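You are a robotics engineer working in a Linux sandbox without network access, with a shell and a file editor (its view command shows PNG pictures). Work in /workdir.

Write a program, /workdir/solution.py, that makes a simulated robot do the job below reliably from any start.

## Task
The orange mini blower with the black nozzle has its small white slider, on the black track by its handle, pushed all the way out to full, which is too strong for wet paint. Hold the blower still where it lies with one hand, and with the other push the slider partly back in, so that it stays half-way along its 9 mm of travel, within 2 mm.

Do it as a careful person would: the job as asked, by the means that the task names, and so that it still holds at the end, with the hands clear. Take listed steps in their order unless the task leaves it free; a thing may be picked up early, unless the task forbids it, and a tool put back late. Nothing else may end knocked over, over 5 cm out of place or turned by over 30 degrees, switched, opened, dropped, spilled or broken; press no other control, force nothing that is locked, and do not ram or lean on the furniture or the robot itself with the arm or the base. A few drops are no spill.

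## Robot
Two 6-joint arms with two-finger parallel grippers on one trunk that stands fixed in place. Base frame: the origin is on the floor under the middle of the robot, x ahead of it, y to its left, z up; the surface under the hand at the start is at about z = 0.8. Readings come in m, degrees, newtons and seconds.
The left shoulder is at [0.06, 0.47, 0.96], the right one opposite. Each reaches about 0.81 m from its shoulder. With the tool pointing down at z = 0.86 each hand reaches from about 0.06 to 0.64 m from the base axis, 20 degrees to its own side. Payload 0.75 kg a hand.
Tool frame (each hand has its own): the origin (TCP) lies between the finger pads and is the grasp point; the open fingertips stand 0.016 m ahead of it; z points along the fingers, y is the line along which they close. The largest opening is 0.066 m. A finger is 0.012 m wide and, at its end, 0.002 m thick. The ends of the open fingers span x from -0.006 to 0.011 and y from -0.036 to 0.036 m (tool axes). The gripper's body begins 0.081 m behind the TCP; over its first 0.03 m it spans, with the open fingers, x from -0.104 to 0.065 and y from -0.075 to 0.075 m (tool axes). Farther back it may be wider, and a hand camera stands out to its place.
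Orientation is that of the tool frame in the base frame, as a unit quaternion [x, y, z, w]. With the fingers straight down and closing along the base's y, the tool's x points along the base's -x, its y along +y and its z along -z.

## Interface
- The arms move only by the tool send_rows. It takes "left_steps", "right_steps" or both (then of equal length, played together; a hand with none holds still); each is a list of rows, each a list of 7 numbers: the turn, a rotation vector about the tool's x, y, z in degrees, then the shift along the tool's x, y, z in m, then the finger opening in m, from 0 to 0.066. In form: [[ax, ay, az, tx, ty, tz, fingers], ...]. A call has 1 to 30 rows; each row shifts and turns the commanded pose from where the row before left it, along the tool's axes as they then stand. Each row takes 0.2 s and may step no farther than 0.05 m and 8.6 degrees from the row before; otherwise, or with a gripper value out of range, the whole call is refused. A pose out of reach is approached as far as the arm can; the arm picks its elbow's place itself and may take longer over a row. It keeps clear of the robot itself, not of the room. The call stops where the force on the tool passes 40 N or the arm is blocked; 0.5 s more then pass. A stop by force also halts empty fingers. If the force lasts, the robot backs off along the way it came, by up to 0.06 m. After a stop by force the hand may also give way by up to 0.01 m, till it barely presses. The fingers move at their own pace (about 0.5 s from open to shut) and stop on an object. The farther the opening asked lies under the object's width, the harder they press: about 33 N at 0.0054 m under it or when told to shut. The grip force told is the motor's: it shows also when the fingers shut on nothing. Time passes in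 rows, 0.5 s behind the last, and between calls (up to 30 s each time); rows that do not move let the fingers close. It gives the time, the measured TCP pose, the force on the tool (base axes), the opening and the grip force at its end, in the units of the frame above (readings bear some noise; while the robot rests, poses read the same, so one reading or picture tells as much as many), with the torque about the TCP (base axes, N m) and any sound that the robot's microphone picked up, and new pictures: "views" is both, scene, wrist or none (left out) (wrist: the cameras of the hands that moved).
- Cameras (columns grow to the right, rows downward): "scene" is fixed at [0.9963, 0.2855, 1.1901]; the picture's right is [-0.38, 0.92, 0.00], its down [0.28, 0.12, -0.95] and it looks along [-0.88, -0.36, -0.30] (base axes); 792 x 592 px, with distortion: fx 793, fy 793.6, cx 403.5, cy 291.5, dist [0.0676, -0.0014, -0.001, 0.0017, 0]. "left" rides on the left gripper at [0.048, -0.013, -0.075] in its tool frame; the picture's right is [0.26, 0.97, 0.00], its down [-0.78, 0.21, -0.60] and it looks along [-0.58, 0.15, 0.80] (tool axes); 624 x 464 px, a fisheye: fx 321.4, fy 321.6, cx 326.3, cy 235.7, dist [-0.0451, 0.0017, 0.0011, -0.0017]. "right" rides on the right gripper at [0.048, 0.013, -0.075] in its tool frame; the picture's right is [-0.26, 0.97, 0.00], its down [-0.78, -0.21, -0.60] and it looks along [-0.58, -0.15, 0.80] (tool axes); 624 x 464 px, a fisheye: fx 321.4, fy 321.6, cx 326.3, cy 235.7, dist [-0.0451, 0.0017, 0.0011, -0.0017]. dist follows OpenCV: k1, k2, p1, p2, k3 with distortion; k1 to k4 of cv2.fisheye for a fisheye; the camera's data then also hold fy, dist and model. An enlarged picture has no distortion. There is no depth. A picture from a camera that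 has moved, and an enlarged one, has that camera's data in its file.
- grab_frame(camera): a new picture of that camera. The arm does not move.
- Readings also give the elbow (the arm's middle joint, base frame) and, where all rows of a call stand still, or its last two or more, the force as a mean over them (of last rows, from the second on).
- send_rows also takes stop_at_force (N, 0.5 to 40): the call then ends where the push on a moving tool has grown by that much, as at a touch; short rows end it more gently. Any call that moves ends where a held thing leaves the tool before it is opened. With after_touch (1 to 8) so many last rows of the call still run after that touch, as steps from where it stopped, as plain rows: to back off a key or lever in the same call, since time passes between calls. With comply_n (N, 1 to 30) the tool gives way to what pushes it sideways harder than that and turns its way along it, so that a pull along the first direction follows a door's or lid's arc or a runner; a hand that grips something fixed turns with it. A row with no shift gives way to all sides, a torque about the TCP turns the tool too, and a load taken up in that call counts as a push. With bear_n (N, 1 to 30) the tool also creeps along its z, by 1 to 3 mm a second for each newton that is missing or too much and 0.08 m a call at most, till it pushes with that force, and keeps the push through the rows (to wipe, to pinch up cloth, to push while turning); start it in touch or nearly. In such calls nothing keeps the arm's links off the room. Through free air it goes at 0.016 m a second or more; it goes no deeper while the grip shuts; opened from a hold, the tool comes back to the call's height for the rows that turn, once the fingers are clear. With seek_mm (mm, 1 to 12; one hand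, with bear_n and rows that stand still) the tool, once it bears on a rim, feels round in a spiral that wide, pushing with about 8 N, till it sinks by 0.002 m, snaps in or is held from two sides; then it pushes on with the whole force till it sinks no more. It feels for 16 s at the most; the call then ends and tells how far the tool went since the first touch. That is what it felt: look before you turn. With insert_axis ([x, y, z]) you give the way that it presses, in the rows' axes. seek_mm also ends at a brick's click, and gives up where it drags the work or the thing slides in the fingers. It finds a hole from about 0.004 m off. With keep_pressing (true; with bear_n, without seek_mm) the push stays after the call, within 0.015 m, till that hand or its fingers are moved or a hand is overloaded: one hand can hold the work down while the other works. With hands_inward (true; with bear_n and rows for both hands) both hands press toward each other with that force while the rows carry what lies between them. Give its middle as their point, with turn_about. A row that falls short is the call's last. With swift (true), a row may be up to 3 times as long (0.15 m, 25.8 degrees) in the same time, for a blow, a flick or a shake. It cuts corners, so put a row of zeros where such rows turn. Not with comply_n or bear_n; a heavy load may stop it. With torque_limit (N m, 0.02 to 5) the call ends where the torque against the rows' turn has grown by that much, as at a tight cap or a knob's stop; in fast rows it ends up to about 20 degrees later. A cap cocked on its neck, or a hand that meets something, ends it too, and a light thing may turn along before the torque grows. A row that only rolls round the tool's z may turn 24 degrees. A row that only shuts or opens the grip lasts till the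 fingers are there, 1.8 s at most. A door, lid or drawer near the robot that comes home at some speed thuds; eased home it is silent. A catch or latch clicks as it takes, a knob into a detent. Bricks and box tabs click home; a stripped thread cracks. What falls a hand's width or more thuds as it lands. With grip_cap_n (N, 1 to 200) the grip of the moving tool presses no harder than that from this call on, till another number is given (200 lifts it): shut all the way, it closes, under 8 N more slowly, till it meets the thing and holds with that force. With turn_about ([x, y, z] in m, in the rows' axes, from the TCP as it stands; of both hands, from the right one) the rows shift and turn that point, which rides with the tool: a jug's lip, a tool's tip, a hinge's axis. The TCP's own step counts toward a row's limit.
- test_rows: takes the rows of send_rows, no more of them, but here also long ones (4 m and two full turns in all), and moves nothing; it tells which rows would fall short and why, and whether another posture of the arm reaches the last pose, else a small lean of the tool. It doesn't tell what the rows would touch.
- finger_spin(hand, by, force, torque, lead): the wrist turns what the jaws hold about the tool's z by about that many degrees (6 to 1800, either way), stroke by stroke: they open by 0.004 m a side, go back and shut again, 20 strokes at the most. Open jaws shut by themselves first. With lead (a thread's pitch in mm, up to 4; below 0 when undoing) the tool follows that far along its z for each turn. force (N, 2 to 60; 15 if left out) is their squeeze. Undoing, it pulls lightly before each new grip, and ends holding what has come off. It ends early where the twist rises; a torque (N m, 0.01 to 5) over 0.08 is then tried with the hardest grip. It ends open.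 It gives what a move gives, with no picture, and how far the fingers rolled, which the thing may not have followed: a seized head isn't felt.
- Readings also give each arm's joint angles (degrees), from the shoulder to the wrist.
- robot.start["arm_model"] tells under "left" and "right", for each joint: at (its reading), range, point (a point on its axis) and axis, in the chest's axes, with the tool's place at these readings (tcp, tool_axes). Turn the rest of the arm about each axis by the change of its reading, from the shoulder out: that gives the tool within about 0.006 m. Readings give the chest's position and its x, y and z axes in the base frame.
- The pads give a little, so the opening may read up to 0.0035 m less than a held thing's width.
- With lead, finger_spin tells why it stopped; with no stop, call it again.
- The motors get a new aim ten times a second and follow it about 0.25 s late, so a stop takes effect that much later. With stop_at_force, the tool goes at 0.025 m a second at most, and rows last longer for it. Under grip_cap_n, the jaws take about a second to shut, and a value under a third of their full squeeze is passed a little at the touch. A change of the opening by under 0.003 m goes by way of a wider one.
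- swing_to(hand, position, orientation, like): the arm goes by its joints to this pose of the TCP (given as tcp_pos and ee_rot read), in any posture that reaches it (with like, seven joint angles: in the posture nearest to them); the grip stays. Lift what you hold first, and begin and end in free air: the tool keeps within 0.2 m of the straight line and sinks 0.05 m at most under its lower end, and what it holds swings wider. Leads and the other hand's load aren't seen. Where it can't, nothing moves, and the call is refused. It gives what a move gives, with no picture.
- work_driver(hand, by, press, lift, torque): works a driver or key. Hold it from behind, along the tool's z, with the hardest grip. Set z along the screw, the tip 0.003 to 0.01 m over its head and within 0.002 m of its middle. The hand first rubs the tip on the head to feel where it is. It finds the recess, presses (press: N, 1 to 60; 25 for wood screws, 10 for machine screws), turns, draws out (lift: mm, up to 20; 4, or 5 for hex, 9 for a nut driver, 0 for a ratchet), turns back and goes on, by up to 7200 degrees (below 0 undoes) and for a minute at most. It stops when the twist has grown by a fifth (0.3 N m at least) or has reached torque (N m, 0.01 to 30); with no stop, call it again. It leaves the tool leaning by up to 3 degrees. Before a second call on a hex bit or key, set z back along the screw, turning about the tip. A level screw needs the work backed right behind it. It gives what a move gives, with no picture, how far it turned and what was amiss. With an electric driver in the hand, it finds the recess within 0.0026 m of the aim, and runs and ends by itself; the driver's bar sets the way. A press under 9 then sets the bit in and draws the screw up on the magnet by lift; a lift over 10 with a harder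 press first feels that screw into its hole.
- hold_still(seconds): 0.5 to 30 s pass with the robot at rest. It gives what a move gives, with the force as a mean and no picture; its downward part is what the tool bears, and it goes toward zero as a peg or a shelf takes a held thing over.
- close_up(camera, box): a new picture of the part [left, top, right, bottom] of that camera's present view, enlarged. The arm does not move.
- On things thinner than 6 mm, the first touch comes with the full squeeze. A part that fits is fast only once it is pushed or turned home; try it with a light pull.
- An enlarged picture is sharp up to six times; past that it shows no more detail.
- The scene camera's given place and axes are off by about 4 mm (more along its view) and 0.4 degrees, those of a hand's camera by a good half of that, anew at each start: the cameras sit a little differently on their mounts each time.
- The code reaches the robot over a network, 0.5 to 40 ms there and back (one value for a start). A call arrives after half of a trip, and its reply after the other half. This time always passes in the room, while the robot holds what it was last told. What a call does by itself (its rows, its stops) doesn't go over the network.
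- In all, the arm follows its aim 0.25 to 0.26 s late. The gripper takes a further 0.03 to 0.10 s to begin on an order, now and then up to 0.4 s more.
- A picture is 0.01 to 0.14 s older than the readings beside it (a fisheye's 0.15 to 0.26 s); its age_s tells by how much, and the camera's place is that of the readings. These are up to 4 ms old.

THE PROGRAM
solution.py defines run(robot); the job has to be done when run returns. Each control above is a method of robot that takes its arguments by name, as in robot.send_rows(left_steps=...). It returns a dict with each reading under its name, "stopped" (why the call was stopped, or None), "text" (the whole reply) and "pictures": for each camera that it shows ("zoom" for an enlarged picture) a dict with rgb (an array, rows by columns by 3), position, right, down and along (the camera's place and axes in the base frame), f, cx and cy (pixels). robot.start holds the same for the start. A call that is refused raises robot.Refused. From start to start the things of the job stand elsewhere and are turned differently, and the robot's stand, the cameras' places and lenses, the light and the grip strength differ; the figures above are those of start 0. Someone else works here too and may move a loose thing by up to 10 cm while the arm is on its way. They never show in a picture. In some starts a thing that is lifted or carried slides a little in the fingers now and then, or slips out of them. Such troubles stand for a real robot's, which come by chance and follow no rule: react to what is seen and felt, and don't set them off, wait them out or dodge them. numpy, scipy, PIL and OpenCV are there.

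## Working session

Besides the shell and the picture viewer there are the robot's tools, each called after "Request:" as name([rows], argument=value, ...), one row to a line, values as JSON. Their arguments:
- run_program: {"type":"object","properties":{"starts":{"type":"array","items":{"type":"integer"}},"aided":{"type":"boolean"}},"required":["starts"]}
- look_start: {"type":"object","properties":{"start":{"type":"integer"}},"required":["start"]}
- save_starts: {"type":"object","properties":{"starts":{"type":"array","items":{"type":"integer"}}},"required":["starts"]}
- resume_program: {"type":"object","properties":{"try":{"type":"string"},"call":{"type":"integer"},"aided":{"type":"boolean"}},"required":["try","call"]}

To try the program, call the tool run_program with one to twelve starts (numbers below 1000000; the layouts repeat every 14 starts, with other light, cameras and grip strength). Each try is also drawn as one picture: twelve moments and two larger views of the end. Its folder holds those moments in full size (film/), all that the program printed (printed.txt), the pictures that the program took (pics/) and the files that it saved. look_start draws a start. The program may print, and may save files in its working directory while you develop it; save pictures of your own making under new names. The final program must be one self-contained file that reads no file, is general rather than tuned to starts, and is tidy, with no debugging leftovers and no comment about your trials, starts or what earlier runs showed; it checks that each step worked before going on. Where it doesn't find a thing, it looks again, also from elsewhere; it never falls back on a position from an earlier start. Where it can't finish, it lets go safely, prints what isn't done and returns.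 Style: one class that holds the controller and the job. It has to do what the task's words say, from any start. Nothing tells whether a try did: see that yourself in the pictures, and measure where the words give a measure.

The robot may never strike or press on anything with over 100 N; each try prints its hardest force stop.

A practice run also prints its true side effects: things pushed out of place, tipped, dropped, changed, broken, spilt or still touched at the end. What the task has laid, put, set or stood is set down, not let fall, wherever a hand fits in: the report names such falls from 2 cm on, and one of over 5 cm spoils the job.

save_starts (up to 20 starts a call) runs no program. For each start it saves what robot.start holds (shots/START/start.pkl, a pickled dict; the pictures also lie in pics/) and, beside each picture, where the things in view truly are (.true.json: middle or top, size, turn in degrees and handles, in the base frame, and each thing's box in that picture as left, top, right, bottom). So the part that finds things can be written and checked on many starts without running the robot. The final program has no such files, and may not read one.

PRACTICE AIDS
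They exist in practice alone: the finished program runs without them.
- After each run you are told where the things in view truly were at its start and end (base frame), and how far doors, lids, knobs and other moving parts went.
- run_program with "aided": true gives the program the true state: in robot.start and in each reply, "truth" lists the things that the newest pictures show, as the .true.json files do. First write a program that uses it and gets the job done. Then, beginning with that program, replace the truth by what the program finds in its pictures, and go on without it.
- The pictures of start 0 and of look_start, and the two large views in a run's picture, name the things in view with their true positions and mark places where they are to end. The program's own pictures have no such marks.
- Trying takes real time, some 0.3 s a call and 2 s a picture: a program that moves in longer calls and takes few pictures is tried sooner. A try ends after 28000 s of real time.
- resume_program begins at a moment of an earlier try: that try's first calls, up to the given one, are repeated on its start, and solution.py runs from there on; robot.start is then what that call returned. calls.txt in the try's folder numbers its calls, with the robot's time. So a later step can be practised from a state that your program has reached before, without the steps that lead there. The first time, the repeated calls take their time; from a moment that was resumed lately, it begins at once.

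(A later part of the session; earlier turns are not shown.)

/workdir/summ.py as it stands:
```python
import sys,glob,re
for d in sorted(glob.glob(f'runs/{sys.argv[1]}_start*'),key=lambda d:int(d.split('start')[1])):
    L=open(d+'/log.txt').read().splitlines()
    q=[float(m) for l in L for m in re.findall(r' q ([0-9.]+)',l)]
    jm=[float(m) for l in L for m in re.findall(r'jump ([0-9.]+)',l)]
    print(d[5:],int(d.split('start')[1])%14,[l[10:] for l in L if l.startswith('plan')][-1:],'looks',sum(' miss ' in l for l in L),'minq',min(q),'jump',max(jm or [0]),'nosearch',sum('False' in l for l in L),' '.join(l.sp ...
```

```bash
cd /workdir && python3 summ.py 010; wc -l core.py dev.py; cat core.py
```

```text
010_start2 2 ['right x-70 roll24 g52 skew-20 rise16 tilts [24, 35]'] looks 15 minq 0.88 jump 2.0 nosearch 0 9.0 8.97 8.98 8.76 9.08 9.05 7.24 6.17 4.14 4.04 4.01 4.01
010_start3 3 ['left x-79 roll39 g36 skew0 rise16 tilts [40, 35]'] looks 19 minq 0.71 jump 2.3 nosearch 0 8.83 9.17 8.96 9.16 9.08 8.99 7.71 6.48 4.48 4.14 4.34 4.24
010_start7 7 ['right x-85 roll16 g50 skew-20 rise16 tilts [16, 43]'] looks 16 minq 0.89 jump 3.4 nosearch 0 9.16 9.0 8.94 8.8 8.94 8.92 8.6 7.2 5.56 4.83 5.05 4.89 4.81
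010_start11 11 ['right x-71 roll32 g40 skew-0 rise16 tilts [35, 22]'] looks 17 minq 0.86 jump 2.8 nosearch 0 8.89 9.0 9.34 9.62 8.94 8.92 7.65 6.44 4.8 4.76 4.85 5.29
010_start12 12 ['left x-84 roll24 g50 skew-20 rise16 tilts [24, 35]'] looks 23 minq 0.88 jump 3.0 nosearch 0 8.48 9.01 8.86 8.82 9.04 8.98 8.5 6.88 5.21 4.28 3.78 4.26 4.15
010_start13 13 ['left x-70 roll40 g38 skew20 rise8 tilts [40, 18]'] looks 15 minq 0.89 jump 5.5 nosearch 0 8.93 9.1 9.01 8.96 9.05 8.74 7.31 5.69 3.98 4.22 4.46 4.31
  959 core.py
   41 dev.py
 1000 total
"""Set the mini blower's slider to half-way.

One hand grips the blower by its nozzle where it lies. The other sets an open fingertip behind the slider and
pushes by closing that finger, which moves far more finely than the arm. Both are steered by their own cameras:
the outlines of the blower and of the fingers are fitted to each picture.

Lengths are in metres, poses are 4 x 4 matrices. The blower's frame has its origin under the middle of the drum,
x along the slider's way out (toward the handle) and z up.
"""
from collections import namedtuple
from itertools import product
from statistics import median_high

import cv2
import numpy as np
from numpy.linalg import inv, norm
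from scipy import ndimage
from scipy.spatial import ConvexHull, KDTree
from scipy.spatial.transform import Rotation

MM = 0.001
UP = np.array([0.0, 0.0, 1.0])
HANDS = ("left", "right")
TABLE_Z = 0.8
TABLE_SPOTS = [(0.4, 0.0), (0.4, -0.2), (0.4, 0.2), (0.6, 0.0)]  # where the hands look when they search

TRAVEL = 9 * MM
GOAL = TRAVEL / 2
TOLERANCE = 2 * MM
SLIDER_SHUT = np.array([38.1, 27.9, 41.9]) * MM  # the slider's middle when it is all the way in
SLIDER_HALF = np.array([6.1, 5.6, 4.0]) * MM
NOZZLE_Y, NOZZLE_Z = 18 * MM, 22.8 * MM

ATTEMPTS = 6
FULLY_OPEN = 0.066
TIP_Z = 0.016
GRIP_N = 12
LOOK_FROM = 0.1  # how far from its stance a hand first looks at the blower
STANDOFF = 4 * MM  # between the open fingertip and the slider before the push
NUDGE = 1.5 * MM  # the most that the slider is pushed between two looks
SLACK = np.radians([[-0.1, -0.6, -0.8, 0, -0.3, 0],  # how far friction lets each joint trail its command
                    [0.1, 1.6, 0.5, 0, 0.25, 0]])
SAG = np.radians([0, 0.4, 0.35, 0, -0.3, 0])  # how far each joint trails when it doesn't creep either way

ORANGE, DARK, WHITE = range(3)
Part = namedtuple("Part", "colour points planes")  # a convex body
Fit = namedtuple("Fit", "pose share length")  # share and length of the outline that the picture confirms
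Stance = namedtuple("Stance", "pose opening cost")  # a hand's pose in the blower's frame
Sighting = namedtuple("Sighting", "picture view setting")  # view: the blower's pose in the camera's frame
Arm = namedtuple("Arm", "shoulder upper fore hand")


# ---------------------------------------------------------------- geometry

def pose(rotation=None, shift=(0, 0, 0)):
    matrix = np.eye(4)
    matrix[:3, 3] = shift
    if rotation is not None:
        matrix[:3, :3] = rotation
    return matrix


def turn(rotvec):
    return Rotation.from_rotvec(rotvec).as_matrix()


def turn_of(matrix):
    return Rotation.from_matrix(matrix[:3, :3]).as_rotvec()


def place(matrix, points):
    return np.asarray(points) @ matrix[:3, :3].T + matrix[:3, 3]


def unit(vector):
    return vector / norm(vector)


def excess(value, free, scale):
    """A cost that is nothing up to `free` and 1 at `scale` beyond it."""
    return np.maximum(0, (value - free) / scale) ** 2


def lack(value, enough, scale):
    return excess(enough, value, scale)


# ---------------------------------------------------------------- shapes

def convex(colour, points):
    hull = ConvexHull(points)
    return Part(colour, hull.points[hull.vertices], np.unique(hull.equations.round(7), axis=0))


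def moved(part, matrix):
    return Part(part.colour, place(matrix, part.points), part.planes @ inv(matrix))


def ring(radius, height, count=48):
    angle = np.arange(count) * 2 * np.pi / count
    return np.c_[radius * np.cos(angle), radius * np.sin(angle), np.full(count, height)]


def rounded(corners, radius):
    ball = np.vstack([ring(np.cos(a), np.sin(a), 12) for a in np.radians(range(-90, 91, 30))])
    return (np.asarray(corners)[:, None] + radius * ball).reshape(-1, 3)


def rounded_box(middle, half, radius):
    return rounded(np.array(list(product((-1, 1), repeat=3))) * (np.array(half) - radius) + middle, radius)


def nozzle_radius(x):
    return np.interp(x, [-107.2 * MM, -40 * MM], [8.2 * MM, 15.3 * MM])


def blower_body():
    """Drum, grille, nozzle, track and the pieces of the handle."""
    drum = [ring(r, z) for r, z in ((32.8, 0), (37, 2.9), (37, 41.7), (35.6, 43.9), (28, 46.6))]
    nozzle = [ring(nozzle_radius(x), x, 24)[:, [2, 0, 1]] + [0, NOZZLE_Y, NOZZLE_Z] for x in (-0.1072, -0.04, -0.02)]
    handle = [(x, y, 22.9) for x, y in ((22, 28.6), (55.3, 30.7), (64.6, 24.7), (72, 0), (72.6, -20.2),
                                        (61.7, -27.4), (42, -28.5), (22, -26.1))]
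    return [convex(ORANGE, np.vstack(drum) * MM),
            convex(DARK, np.vstack([ring(26.7, 46.65), [0, 0, 46.6]]) * MM),
            convex(DARK, np.vstack(nozzle)),
            convex(DARK, rounded_box([44.1, 27.9, 31.7], [14.8, 7.8, 6], 2.8) * MM),
            *(convex(ORANGE, rounded(ends, 7.3) * MM) for ends in zip(handle, handle[1:]))]


BODY = blower_body()
HULL = convex(ORANGE, np.vstack([part.points for part in BODY]))
SLIDER = convex(WHITE, rounded_box(SLIDER_SHUT, SLIDER_HALF, 1.6 * MM))
SLIDER_SWEEP = convex(WHITE, np.vstack([SLIDER.points, SLIDER.points + [TRAVEL, 0, 0]]))


def slider_at(setting):
    return moved(SLIDER, pose(shift=[setting, 0, 0]))


def finger_section(z, side, opening, margin=0.0):
    """The corners of a finger's cross-section at the tool's z; the two on the gripping face come first."""
    tip, root = np.array([-1.8, 8.1, 0.1, 1.75]), np.array([-14.3, 15.4, 3.4, 17.1])
    x0, x1, y0, y1 = (tip + (root - tip) * (TIP_Z - z) / 0.036) * MM + margin * np.array([-1, 1, -1, 1])
    return np.array([[x, side * (opening / 2 + y), z + margin] for y in (y0, y1) for x in (x0, x1)])


def fingers(opening, margin=0.0):
    return [convex(DARK, np.vstack([finger_section(z, side, opening, margin) for z in (TIP_Z, -0.05)]))
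            for side in (1, -1)]


def finger_balls(opening):
    """Balls (x, y, z, radius) round both fingers, in the tool's frame."""
    one = np.array([[0, 1, 15, 2], [6.5, 1, 15, 2], [2, 3, 6, 7], [1, 7, -9, 12], [0, 12, -29, 19],
                    [-14, 13, -50, 19], [10, 13, -50, 19], [0, 13, -70, 22]]) * MM + [0, opening / 2, 0, 0]
    return np.vstack([one, one * [1, -1, 1, 1]])


CAMERA_BALL = MM * np.array([48, 0, -86, 26])
HAND_BALLS = np.vstack([CAMERA_BALL, MM * np.array(
    [[x, y, -95, 20] for x in (-18, 18) for y in (-62, -31, 0, 31, 62)]
    + [[-85, -12, -116, 32], [-85, 12, -116, 32], [-48, 0, -128, 30]]
    + [[0, 0, -130, 38], [0, 0, -165, 33], [0, 0, -200, 36]])])


def placed_balls(matrix, balls):
    return np.c_[place(matrix, balls[:, :3]), balls[:, 3]]


def hand_balls(tool, opening):
    return placed_balls(tool, np.vstack([finger_balls(opening), HAND_BALLS]))


def clearance(balls, others):
    apart = norm(balls[..., :, None, :3] - others[..., None, :, :3], axis=-1)
    return (apart - balls[..., :, None, 3] - others[..., None, :, 3]).min(axis=(-1, -2))


def clearance_from(part, balls):
    return ((balls[:, :3] @ part.planes[:, :3].T + part.planes[:, 3]).max(1) - balls[:, 3]).min()


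# ---------------------------------------------------------------- pictures

def camera_pose(picture):
    return pose(np.array([picture["right"], picture["down"], picture["along"]]).T, picture["position"])


def project(picture, points):
    """The pixels of points given in the camera's frame."""
    points, k = np.atleast_2d(points), picture.get("dist")
    if k is not None and picture.get("model") == "fisheye":
        radius = norm(points[:, :2], axis=1) + 1e-12
        angle = np.arctan2(radius, points[:, 2])
        flat = points[:, :2] * (angle * np.polyval([*k[3::-1], 1], angle ** 2) / radius)[:, None]
    else:
        flat = points[:, :2] / np.maximum(points[:, 2:], MM)
        if k is not None:
            r2 = (flat ** 2).sum(1, keepdims=True)
            skew = np.array([k[3], k[2]])
            radial = 1 + k[0] * np.minimum(r2, 1) + k[1] * np.minimum(r2, 1) ** 2
            flat = flat * (radial + 2 * (flat @ skew)[:, None]) + r2 * skew
    return flat * [picture["f"], picture.get("fy", picture["f"])] + [picture["cx"], picture["cy"]]


def in_picture(picture, pixels):
    return ((pixels > 3) & (pixels < np.array(picture["rgb"].shape[1::-1]) - 4)).all(-1)


def sample(image, pixels):
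    return cv2.remap(image, np.clip(pixels, -1, 9999).astype(np.float32), None, cv2.INTER_LINEAR,
                     borderMode=cv2.BORDER_REPLICATE)


def prepared(picture, covers=()):
    """Adds how orange, dark and white each pixel is, and the parts (camera's frame) that hide things in it."""
    r, g, b = cv2.GaussianBlur(np.asarray(picture["rgb"], np.float32), (0, 0), 0.8).transpose(2, 0, 1)
    cues = np.dstack([2.5 * (r - g) / (r + g + 30), -0.9 * np.log(r + 30), np.log(b + 60)])
    return {**picture, "cues": cues, "covers": covers}


def pixels_per_metre(picture, view):
    return picture["f"] / norm(view[:3, 3])


def ray_entry(part, eye, rays):
    """How far each unit ray runs before it enters the part."""
    middle = part.points.mean(0)
    near = norm(np.cross(rays, middle - eye), axis=1) < norm(part.points - middle, axis=1).max()
    slope = rays[near] @ part.planes[:, :3].T + 1e-12
    run = -(part.planes[:, :3] @ eye + part.planes[:, 3]) / slope
    enter, leave = np.where(slope < 0, run, 0).max(1), np.where(slope >= 0, run, np.inf).min(1)
    entry = np.full(len(rays), np.inf)
    entry[near] = np.where(enter < leave, enter, np.inf)
    return entry


def outline(picture, view, parts, others, spacing):
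    """Visible points of the parts' outlines, with their outward normals in the picture and their colours.

    `view` takes the parts' frame to the camera's; `others` are further parts that may hide them.
    """
    points, normals, owner = [], [], []
    for index, part in enumerate(parts):
        pixels = project(picture, place(view, part.points))
        first = cv2.convexHull(pixels.astype(np.float32), returnPoints=False)[:, 0]
        second = np.roll(first, -1)
        sides = pixels[second] - pixels[first]
        lengths = norm(sides, axis=1) + 1e-9
        starts = np.r_[0, np.cumsum(lengths)]
        count = min(int(starts[-1] / (spacing * pixels_per_metre(picture, view))) + 1, 500)
        stations = np.linspace(0, starts[-1], count, endpoint=False)
        side = np.searchsorted(starts, stations, side="right") - 1
        along = ((stations - starts[side]) / lengths[side])[:, None]
        points.append(part.points[first[side]] * (1 - along) + part.points[second[side]] * along)
        normals.append(sides[side, ::-1] * [1, -1] / lengths[side, None])
        owner.append(np.full(len(side), index))
    points, normals, owner = map(np.concatenate, (points, normals, owner))
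    eye = inv(view)[:3, 3]
    distance = norm(points - eye, axis=1)
    bodies = [*parts, *others, *(moved(cover, inv(view)) for cover in picture["covers"])]
    entries = np.array([ray_entry(body, eye, (points - eye) / distance[:, None]) for body in bodies])
    entries[owner, np.arange(len(owner))] = np.inf
    colours = np.array([body.colour for body in bodies])
    blends_in = np.isfinite(entries.min(0)) & (colours[entries.argmin(0)] == colours[owner])
    shown = (entries.min(0) > distance - 0.8 * MM) & ~blends_in
    shown &= in_picture(picture, project(picture, place(view, points)))
    return points[shown], normals[shown], colours[owner][shown]


def find_edges(picture, pixels, normals, colours, reach):
    """Where, along each normal, the part's colour ends (in pixels), and how clearly (0 to 1)."""
    offsets, rows = np.arange(-reach - 3.0, reach + 4), np.arange(len(pixels))
    profile = sample(picture["cues"], pixels[:, None] + offsets[:, None] * normals[:, None])[rows, :, colours]
    drop, offsets = (profile[:, :-4] + profile[:, 1:-3] - profile[:, 3:-1] - profile[:, 4:]) / 2, offsets[2:-2]
    best = (drop * (1 - 0.4 * np.abs(offsets) / reach))[:, 1:-1].argmax(1) + 1
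    before, peak, after = (drop[rows, best + step] for step in (-1, 0, 1))
    fraction = np.clip((before - after) / np.minimum(2 * (before - 2 * peak + after), -1e-6), -1, 1)
    return offsets[best] + fraction, np.clip((peak - 0.1) / 0.25, 0, 1)


def edge_rates(picture, view, points, normals):
    """How many pixels each outline point moves along its normal for a metre along each of the parts' axes."""
    pixels = project(picture, place(view, points))
    return np.stack([((project(picture, place(view, points + 1e-5 * axis)) - pixels) * normals).sum(1) / 1e-5
                     for axis in np.eye(3)], axis=1)


def best_shift(picture, view, edge, shifts):
    """Of these shifts of an outline, the one that lays it on the clearest edges."""
    points, normals, colours = edge
    width = max(1.5, 0.7 * MM * pixels_per_metre(picture, view))
    cue = cv2.GaussianBlur(picture["cues"][..., colours[0]], (0, 0), 0.4 * width)
    pixels = project(picture, place(view, (shifts[:, None] + points).reshape(-1, 3))).reshape(len(shifts), -1, 2)
    drop = sample(cue, pixels - width * normals) - sample(cue, pixels + width * normals)
    return shifts[np.clip(drop, 0, 0.4).mean(1).argmax()]


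def refine_shift(picture, view, edge, shift, axes):
    """Improves a shift along the given axes; also tells which outline points the picture confirms."""
    points, normals, colours = edge
    slack = max(1.0, 0.3 * MM * pixels_per_metre(picture, view))
    rates = edge_rates(picture, view, points + shift, normals) @ axes.T
    for _ in range(6):
        pixels = project(picture, place(view, points + shift))
        miss, clarity = find_edges(picture, pixels, normals, colours, int(4 * slack))
        weighted = rates.T * clarity / (1 + (miss / slack) ** 2)
        shift = shift + np.linalg.solve(weighted @ rates + np.eye(len(axes)) / MM ** 2, weighted @ miss) @ axes
    return shift, (clarity > 0.1) & (np.abs(miss) < 1.5 * slack)


def fit_fingers(picture, mount, opening):
    """Corrects `mount`, the tool's pose in its camera's frame, by the fingertips in the picture."""
< truncated lines 324-676 >
...[joint] for joint in (1, 3, 5)), model["tcp"]])
        return Arm(points[0], *norm(np.diff(points, axis=0), axis=1))

    def tool(self, hand):
        return pose(Rotation.from_quat(self.readings[f"{hand}_ee_rot"]).as_matrix(), self.readings[f"{hand}_tcp_pos"])

    def width(self, hand):
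        return self.readings[f"{hand}_opening"]

    def rows_to(self, hand, aim):
        """Rows to the next aim. A joint that turns back is hurried through its slack."""
        arm = self.arms[hand]
        joints = joints_of(arm, aim)
        self.allowance[hand] = np.clip(self.allowance[hand] + 3 * (joints - joints_of(arm, self.aim[hand])), *SLACK)
        step = inv(self.command[hand]) @ tool_of(arm, joints + self.allowance[hand])
        self.aim[hand], self.command[hand] = tool_of(arm, joints), self.command[hand] @ step
        count = int(max(norm(step[:3, 3]) / 0.045, np.degrees(norm(turn_of(step))) / 8)) + 1
        swing, shift = turn_of(step) / count, step[:3, 3] / count
        return [[*np.degrees(swing), *turn(-i * swing) @ shift, self.opening[hand]] for i in range(count)]

    def send(self, hand, rows, **options):
        for first in range(0, len(rows), 30):
            steps = {f"{hand}_steps": np.array(rows[first:first + 30], float).tolist()}
            try:
                self.readings = self.robot.send_rows(**steps, **options)
                stopped = self.readings["stopped"]
            except self.robot.Refused as refusal:
                stopped = refusal
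            if stopped:
                self.aim[hand] = self.command[hand] = self.tool(hand)
                self.allowance[hand] = np.zeros(6)
                raise RuntimeError(f"the {hand} hand was stopped ({stopped})")

    def follow(self, hand, path):
        rows = [row for aim in path for row in self.rows_to(hand, aim)]
        self.send(hand, rows + [[0] * 6 + [self.opening[hand]]] * 2)

    def swing(self, hand, target):
        arm, start = self.arms[hand], self.aim[hand]
        turning = np.abs(joints_of(arm, target) - joints_of(arm, start)).max()
        count = int(max(norm(target[:3, 3] - start[:3, 3]) / 0.025, np.degrees(turning) / 7)) + 1
        self.follow(hand, swing_path(arm, start, target, count))

    def glide(self, hand, step, pace=8 * MM):
        """Moves straight by `step`, given in the tool's frame."""
        count = int(max(norm(step[:3, 3]) / pace, np.degrees(norm(turn_of(step))) / 3)) + 1
        parts = np.linspace(0, 1, count + 1)[1:]
        self.follow(hand, [self.aim[hand] @ pose(turn(part * turn_of(step)), part * step[:3, 3]) for part in parts])

    def relax(self, hand):
        """Takes the strain off the joints, so that the hand stays where it is and doesn't creep on."""
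        self.aim[hand], self.allowance[hand] = self.tool(hand), SAG
        self.follow(hand, [self.aim[hand]])

    def set_fingers(self, hand, opening):
        """Opens or closes the fingers slowly."""
        count = int(abs(opening - self.opening[hand]) / (6 * MM)) + 1
        widths = np.clip([*np.linspace(self.opening[hand], opening, count + 1)[1:], opening], 0, FULLY_OPEN)
        self.opening[hand] = widths[-1]
        self.send(hand, [[0] * 6 + [width] for width in widths])

    def park(self, hand, roll=None):
        arm = self.arms[hand]
        self.swing(hand, parked(arm, joints_of(arm, self.aim[hand])[5] if roll is None else roll))

    def back_away(self, hand):
        """Eases a grip before it opens, and draws the hand back the way it came."""
        if self.opening[hand] == 0:
            self.opening[hand] = self.width(hand)
            for play in (0, 3.5 * MM):
                self.set_fingers(hand, self.opening[hand] + play)
        self.set_fingers(hand, self.stance[hand].opening)
        now = inv(self.blower_for[hand]) @ self.tool(hand)
        above = now[2, 3] - self.stance[hand].pose[2, 3]
        self.glide(hand, inv(now) @ backed_off(now, max(LOOK_FROM - above, 0)))
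        del self.at_blower[hand]

    def clear_hands(self):
        for hand in (self.pusher, self.holder):
            if hand in self.at_blower:
                self.back_away(hand)
            self.opening[hand] = FULLY_OPEN
            self.park(hand)

    # ------------------------------------------------------------ looking

    def covers(self, camera):
        """The fingers that may be in a camera's way, in its frame."""
        if camera not in HANDS:
            return []
        tools = {camera: self.mount[camera]}
        if camera == self.pusher and camera in self.at_blower:
            tools[self.holder] = self.mount[camera] @ inv(self.at_blower[camera]) @ self.at_blower[self.holder]
        return [moved(finger, tool) for hand, tool in tools.items() for finger in fingers(self.width(hand), MM)]

    def close_up(self, camera, points):
        """An enlarged picture round points given in the camera's frame."""
        size = np.array(self.lenses[camera]["rgb"].shape[1::-1])
        pixels = project(self.lenses[camera], points)
        first = np.clip(pixels.min(0) - 15, 0, size - 80)
        last = np.clip(pixels.max(0) + 15, first + 80, size)
        box = [int(edge) for edge in (*first, *last)]
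        return prepared(self.robot.close_up(camera=camera, box=box)["pictures"]["zoom"], self.covers(camera))

    def calibrate(self, hand):
        """Finds how the hand's camera sits to its fingertips, which have to stand out against the table."""
        ends = np.vstack([finger_section(z, side, FULLY_OPEN, 3 * MM) for z in (TIP_Z, -0.005) for side in (1, -1)])
        for spot in TABLE_SPOTS:
            self.swing(hand, facing(self.arms[hand], spot))
            fit = fit_fingers(self.close_up(hand, place(self.mount[hand], ends)), self.mount[hand], self.width(hand))
            if fit.share > 0.6:
                self.mount[hand] = fit.pose
                self.calibrated.add(hand)
                return
        raise RuntimeError(f"the {hand} hand's camera can't make out its fingertips")

    def search(self, camera):
        """A sighting of the blower anywhere in that camera's picture, or None."""
        picture = prepared(self.robot.grab_frame(camera=camera)["pictures"][camera], self.covers(camera))
        rough = search_blower(picture).pose
        if rough is None:
            return None
        zoom = self.close_up(camera, place(rough, HULL.points))
        fit = track_blower(zoom, rough)
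        return Sighting(picture, fit.pose, read_slider(zoom, fit.pose, self.setting)) if convincing(fit) else None

    def survey(self):
        """Finds the blower and reads its slider with all three cameras; gives their sightings."""
        sightings = list(filter(None, [self.search("scene")]))
        for hand in HANDS:
            if hand not in self.calibrated:
                self.calibrate(hand)
            for spot in [lying_pose(sightings[0])[:2, 3]] if sightings else TABLE_SPOTS:
                self.swing(hand, facing(self.arms[hand], spot))
                sighting = self.search(hand)
                if sighting:
                    sightings.append(sighting)
                    break
        if not sightings:
            raise RuntimeError("no camera shows the blower")
        self.blower = lying_pose(sightings[0])
        self.blower_for = dict.fromkeys(HANDS, self.blower)
        self.setting = median_high([self.setting, *(one.setting for one in sightings if one.setting is not None)])
        return sightings

    def look(self, hand):
        """Finds where a hand near the blower stands to it; gives the picture and the view."""
        self.at_blower[hand] = inv(self.blower_for[hand]) @ self.tool(hand)
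        view = self.mount[hand] @ inv(self.at_blower[hand])
        wanted = [BODY[0], BODY[2]] if hand == self.holder else [BODY[1], *BODY[3:]]
        picture = self.close_up(hand, place(view, np.vstack([part.points for part in wanted])))
        fit = track_blower(picture, view)
        if not convincing(fit):
            raise RuntimeError(f"the blower isn't where the {hand} hand last saw it")
        self.at_blower[hand] = inv(fit.pose) @ self.mount[hand]
        self.blower_for[hand] = self.tool(hand) @ inv(self.at_blower[hand])
        return picture, fit.pose

    # ------------------------------------------------------------ planning

    def weigh_stances(self, clutter):
        """Lists all stances, the dearer the nearer they come to other things or to one that has failed."""
        failed = [inv(self.blower) @ tool for tool in self.failures]
        self.holds, self.pushes = (
            [one._replace(cost=one.cost + crowding(one, clutter) + 2 * sum(alike(one.pose, tool) for tool in failed))
             for one in stances] for stances in (hold_stances(), push_stances()))

    def plan(self, roles, holds, pushes):
        """Chooses which hand holds and which pushes, and how each stands."""
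        plans = [(*best_pair((self.arms[holder], self.blower_for[holder], holds),
                             (self.arms[pusher], self.blower_for[pusher], pushes)), holder, pusher)
                 for holder, pusher in roles]
        _, hold, push, holder, pusher = min(plans, key=lambda plan: plan[0])
        if hold is None:
            raise RuntimeError("the two hands can't both reach the blower")
        self.holder, self.pusher, self.stance = holder, pusher, {holder: hold, pusher: push}

    def near_stance(self, hand, stances):
        return [stance for stance in stances if alike(stance.pose, self.stance[hand].pose)]

    # ------------------------------------------------------------ the steps

    def get_ready(self, hand):
        """Parks a hand with its wrist rolled as its stance needs it."""
        self.park(hand, joints_of(self.arms[hand], self.blower @ first_look(self.stance[hand].pose))[5])

    def arrive(self, hand):
        """Brings a hand to where it sees the blower, and learns how far that arm's readings are off."""
        self.get_ready(hand)
        self.at_blower[hand] = first_look(self.stance[hand].pose)
        self.swing(hand, self.blower @ self.at_blower[hand])
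        sighting = self.search(hand)
        if sighting is None:
            raise RuntimeError(f"the {hand} hand doesn't see the blower")
        seen = self.tool(hand) @ inv(self.mount[hand]) @ sighting.view
        change = inv(self.blower) @ seen
        if norm(change[:3, 3]) > 0.035 or norm(turn_of(change)) > np.radians(14):
            raise RuntimeError("the blower has been moved")
        self.blower_for[hand], self.at_blower[hand] = seen, inv(seen) @ self.tool(hand)

    def close_in(self, hand, miss_of, limits):
        """Comes down to the stance in stages, then corrects till the miss lies within the limits."""
        for distance in (0.05, 0.022, 0.008):
            self.glide(hand, inv(self.at_blower[hand]) @ backed_off(self.stance[hand].pose, distance))
            self.look(hand)
        for _ in range(14):
            miss, correction = miss_of(self.at_blower[hand])
            if (np.abs(miss) < limits).all():
                self.relax(hand)
                return
            self.glide(hand, pose(shift=0.7 * correction @ self.at_blower[hand][:3, :3]), pace=3 * MM)
            self.look(hand)
        raise RuntimeError(f"the {hand} hand didn't settle at its place")

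    def nozzle_miss(self, tool):
        """How far the holding hand is off along its own axes, and the same along the blower's."""
        correction = self.stance[self.holder].pose[:3, 3] - tool[:3, 3]
        return correction @ tool[:3, :3], correction

    @staticmethod
    def slider_miss(tool):
        """How far the open fingertip is off along the track and where it would meet the slider, and the correction."""
        tip, way = fingertip(tool, FULLY_OPEN)
        correction = push_start(way) - tip
        return np.r_[correction[0], (correction - way * correction[0] / way[0])[1:]], correction

    def take_hold(self):
        hand = self.holder
        self.get_ready(self.pusher)
        self.arrive(hand)
        self.plan([(hand, self.pusher)], self.near_stance(hand, self.holds), self.pushes)
        self.opening[hand] = self.stance[hand].opening
        self.close_in(hand, self.nozzle_miss, np.array([3, 1.3, 2]) * MM)
        self.set_fingers(hand, self.nozzle_width() + 4 * MM)
        self.opening[hand] = 0
        self.send(hand, [[0] * 7] * 5, grip_cap_n=GRIP_N)
        self.look(hand)
        self.check_hold()

    def nozzle_width(self):
        return 2 * nozzle_radius(self.at_blower[self.holder][0, 3])

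    def check_hold(self):
        if abs(self.width(self.holder) - self.nozzle_width()) > 7 * MM:
            raise RuntimeError("the nozzle isn't between the fingers")

    def reach_slider(self):
        hand = self.pusher
        held = self.stance[self.holder]._replace(pose=self.at_blower[self.holder])
        self.arrive(hand)
        self.plan([(self.holder, hand)], [held], self.near_stance(hand, self.pushes))
        self.close_in(hand, self.slider_miss, np.array([2.5, 2, 1.3]) * MM)

    def push_slider(self):
        """Closes the finger little by little, and reads the slider after each step."""
        hand = self.pusher
        for _ in range(12):
            setting = read_slider(*self.look(hand), self.setting)
            if setting is None:
                raise RuntimeError("the slider can't be made out")
            self.setting = setting
            if setting < GOAL + 0.5 * MM:
                return
            self.check_hold()
            tip, way = fingertip(self.at_blower[hand], self.width(hand))
            gap = tip[0] - SLIDER_SHUT[0] - SLIDER_HALF[0] - setting
            if gap < -3 * MM:
                raise RuntimeError("the fingertip has missed the slider")
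            self.set_fingers(hand, self.opening[hand] + 2 * (max(gap, 0) + min(setting - GOAL, NUDGE)) / way[0])
        raise RuntimeError("the slider doesn't follow the finger")

    def run(self):
        for attempts_left in range(ATTEMPTS, -1, -1):
            try:
                self.clear_hands()
                sightings = self.survey()
                if self.setting < GOAL + 0.7 * TOLERANCE or not attempts_left:
                    break
                self.weigh_stances(find_clutter(sightings))
                self.plan([HANDS, HANDS[::-1]], self.holds, self.pushes)
                self.take_hold()
                self.reach_slider()
                self.push_slider()
            except (RuntimeError, self.robot.Refused) as trouble:
                print(f"Trouble: {trouble}.")
                self.failures += [self.blower @ self.stance[hand].pose for hand in list(self.at_blower)[-1:]]
        verdict = "Done" if abs(self.setting - GOAL) < TOLERANCE else "Not done"
        print(f"{verdict}: the slider is {self.setting / MM:.1f} mm out; half-way is {GOAL / MM:.1f} mm.")
        for hand in self.at_blower:
            print(f"Not done: the {hand} hand couldn't be drawn clear.")


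def run(robot):
    SliderJob(robot).run()
```

```bash
cd /workdir && cat dev.py; cat summ.py; ls; ls runs* 2>/dev/null | head -50
```

```text
# ---- development logging
import pickle,time
_L=[];_F=[]
def _log(*a): _L.append(' '.join(str(x) for x in a))
_tb=track_blower
def _plain(p): return {**{k:v for k,v in p.items() if k!='cues'},'covers':[tuple(c) for c in p['covers']]}
def track_blower(picture,view):
    f=_tb(picture,view);_F.append((_plain(picture),view,tuple(f)));return f
_rs=read_slider
def read_slider(p,v,g):
    s=_rs(p,v,g);_log('   slider',s and round(s*1000,2));return s
_r=lambda v:np.round(np.array(v)*1000,1)
_e=lambda T:np.round(Rotation.from_matrix(T[:3,:3]).as_euler('ZYX',degrees=True),1)
np.set_printoptions(suppress=True)
class Dev(SliderJob):
    def look(s,hand):
        exp=inv(s.blower_for[hand])@s.tool(hand)
        try: out=super().look(hand)
        except RuntimeError: _log('LOOKFAIL',len(_F)-1,_F[-1][2][1:]);raise
        now=s.at_blower[hand];m=(s.nozzle_miss if hand==s.holder else s.slider_miss)(now)[0];f=Fit(*_F[-1][2])
        tip=fingertip(now,s.width(hand))[0][0]-SLIDER_SHUT[0]-SLIDER_HALF[0]
        _log(f"{s.readings['time_s']:5.1f} #{len(_F)-1} {hand[0]} miss",_r(m),f'jump {norm(exp[:3,3]-now[:3,3])*1000:.1f} q {f.share:.2f} {f.length:.2f} g',_r([s.opening[hand],s.width(hand)]),s.readings[hand+'_finger_force'],'B',_e(s.blower_for[hand]),*(('H',_r(s.tool(s.holder)[:3,3]),'tip',_r(tip)) if hand==s.pusher else ('H',_r(s.tool(hand)[:3,3]))))
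        return out
    def search(s,c):
        n=len(_F);o=super().search(c);_log('search',c,bool(o),*((f'#{n} q {_F[-1][2][1]:.2f} {_F[-1][2][2]:.2f}',) if len(_F)>n else ()),*((_r(lying_pose(o)[:2,3]),_e(lying_pose(o))[0]) if o else ()));return o
    def survey(s):
        o=super().survey()
        if not hasattr(s,'sv'): s.sv=1;pickle.dump([(_plain(x.picture),x.view,x.setting) for x in o],open('survey.pkl','wb'))
        return o
    def plan(s,*a):
        super().plan(*a);h=s.stance[s.holder];w=fingertip(s.stance[s.pusher].pose,.066)[1]
        _log(f'plan hold {s.holder} x{h.pose[0,3]*1000:.0f} roll{np.degrees(np.arcsin(abs(h.pose[2,1]))):.0f} g{h.opening*1000:.0f} skew{np.degrees(np.arctan2(w[1],-w[0])):.0f} rise{np.degrees(np.arcsin(w[2])):.0f} tilts',[round(np.degrees(np.arccos(-s.stance[k].pose[2,2]))) for k in(s.holder,s.pusher)])
    def calibrate(s,hand):
        m=s.mount[hand];super().calibrate(hand);_log('cal',hand,_r((inv(m)@s.mount[hand])[:3,3]))
def _dump():
    open('log.txt','w').write('\n'.join(_L)+'\n');pickle.dump(_F,open('fits.pkl','wb'))
def run(robot):
    try: Dev(robot).run()
    finally: _dump()
import sys,glob,re
for d in sorted(glob.glob(f'runs/{sys.argv[1]}_start*'),key=lambda d:int(d.split('start')[1])):
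    L=open(d+'/log.txt').read().splitlines()
    q=[float(m) for l in L for m in re.findall(r' q ([0-9.]+)',l)]
    jm=[float(m) for l in L for m in re.findall(r'jump ([0-9.]+)',l)]
    print(d[5:],int(d.split('start')[1])%14,[l[10:] for l in L if l.startswith('plan')][-1:],'looks',sum(' miss ' in l for l in L),'minq',min(q),'jump',max(jm or [0]),'nosearch',sum('False' in l for l in L),' '.join(l.split()[1] for l in L if 'slider' in l))
cal.py
calf.py
calf2.py
core.py
core_v1.py
dev.py
ed.py
exp1.py
fine.py
kin.py
lay.py
mont.py
par.json
pics
runs
shots
showfits.py
solution.py
start0
summ.py
t1.py
t2.py
t3.py
t4.py
tcarve.py
tconf.py
tfind.py
tfit.py
tplan.py
tplan2.py
track.py
v
vis.py
002_start0
003_start1
003_start13
003_start14
003_start4
003_start6
003_start7
004_start1
005_start1
006_start1
007_start0
007_start10
007_start11
007_start13
007_start2
007_start3
007_start4
007_start5
007_start6
007_start7
007_start8
007_start9
008_start7
009_start11
009_start12
009_start13
009_start14
009_start15
009_start16
009_start17
009_start18
009_start19
009_start7
009_start8
009_start9
010_start11
010_start12
010_start13
010_start2
010_start3
010_start7
```

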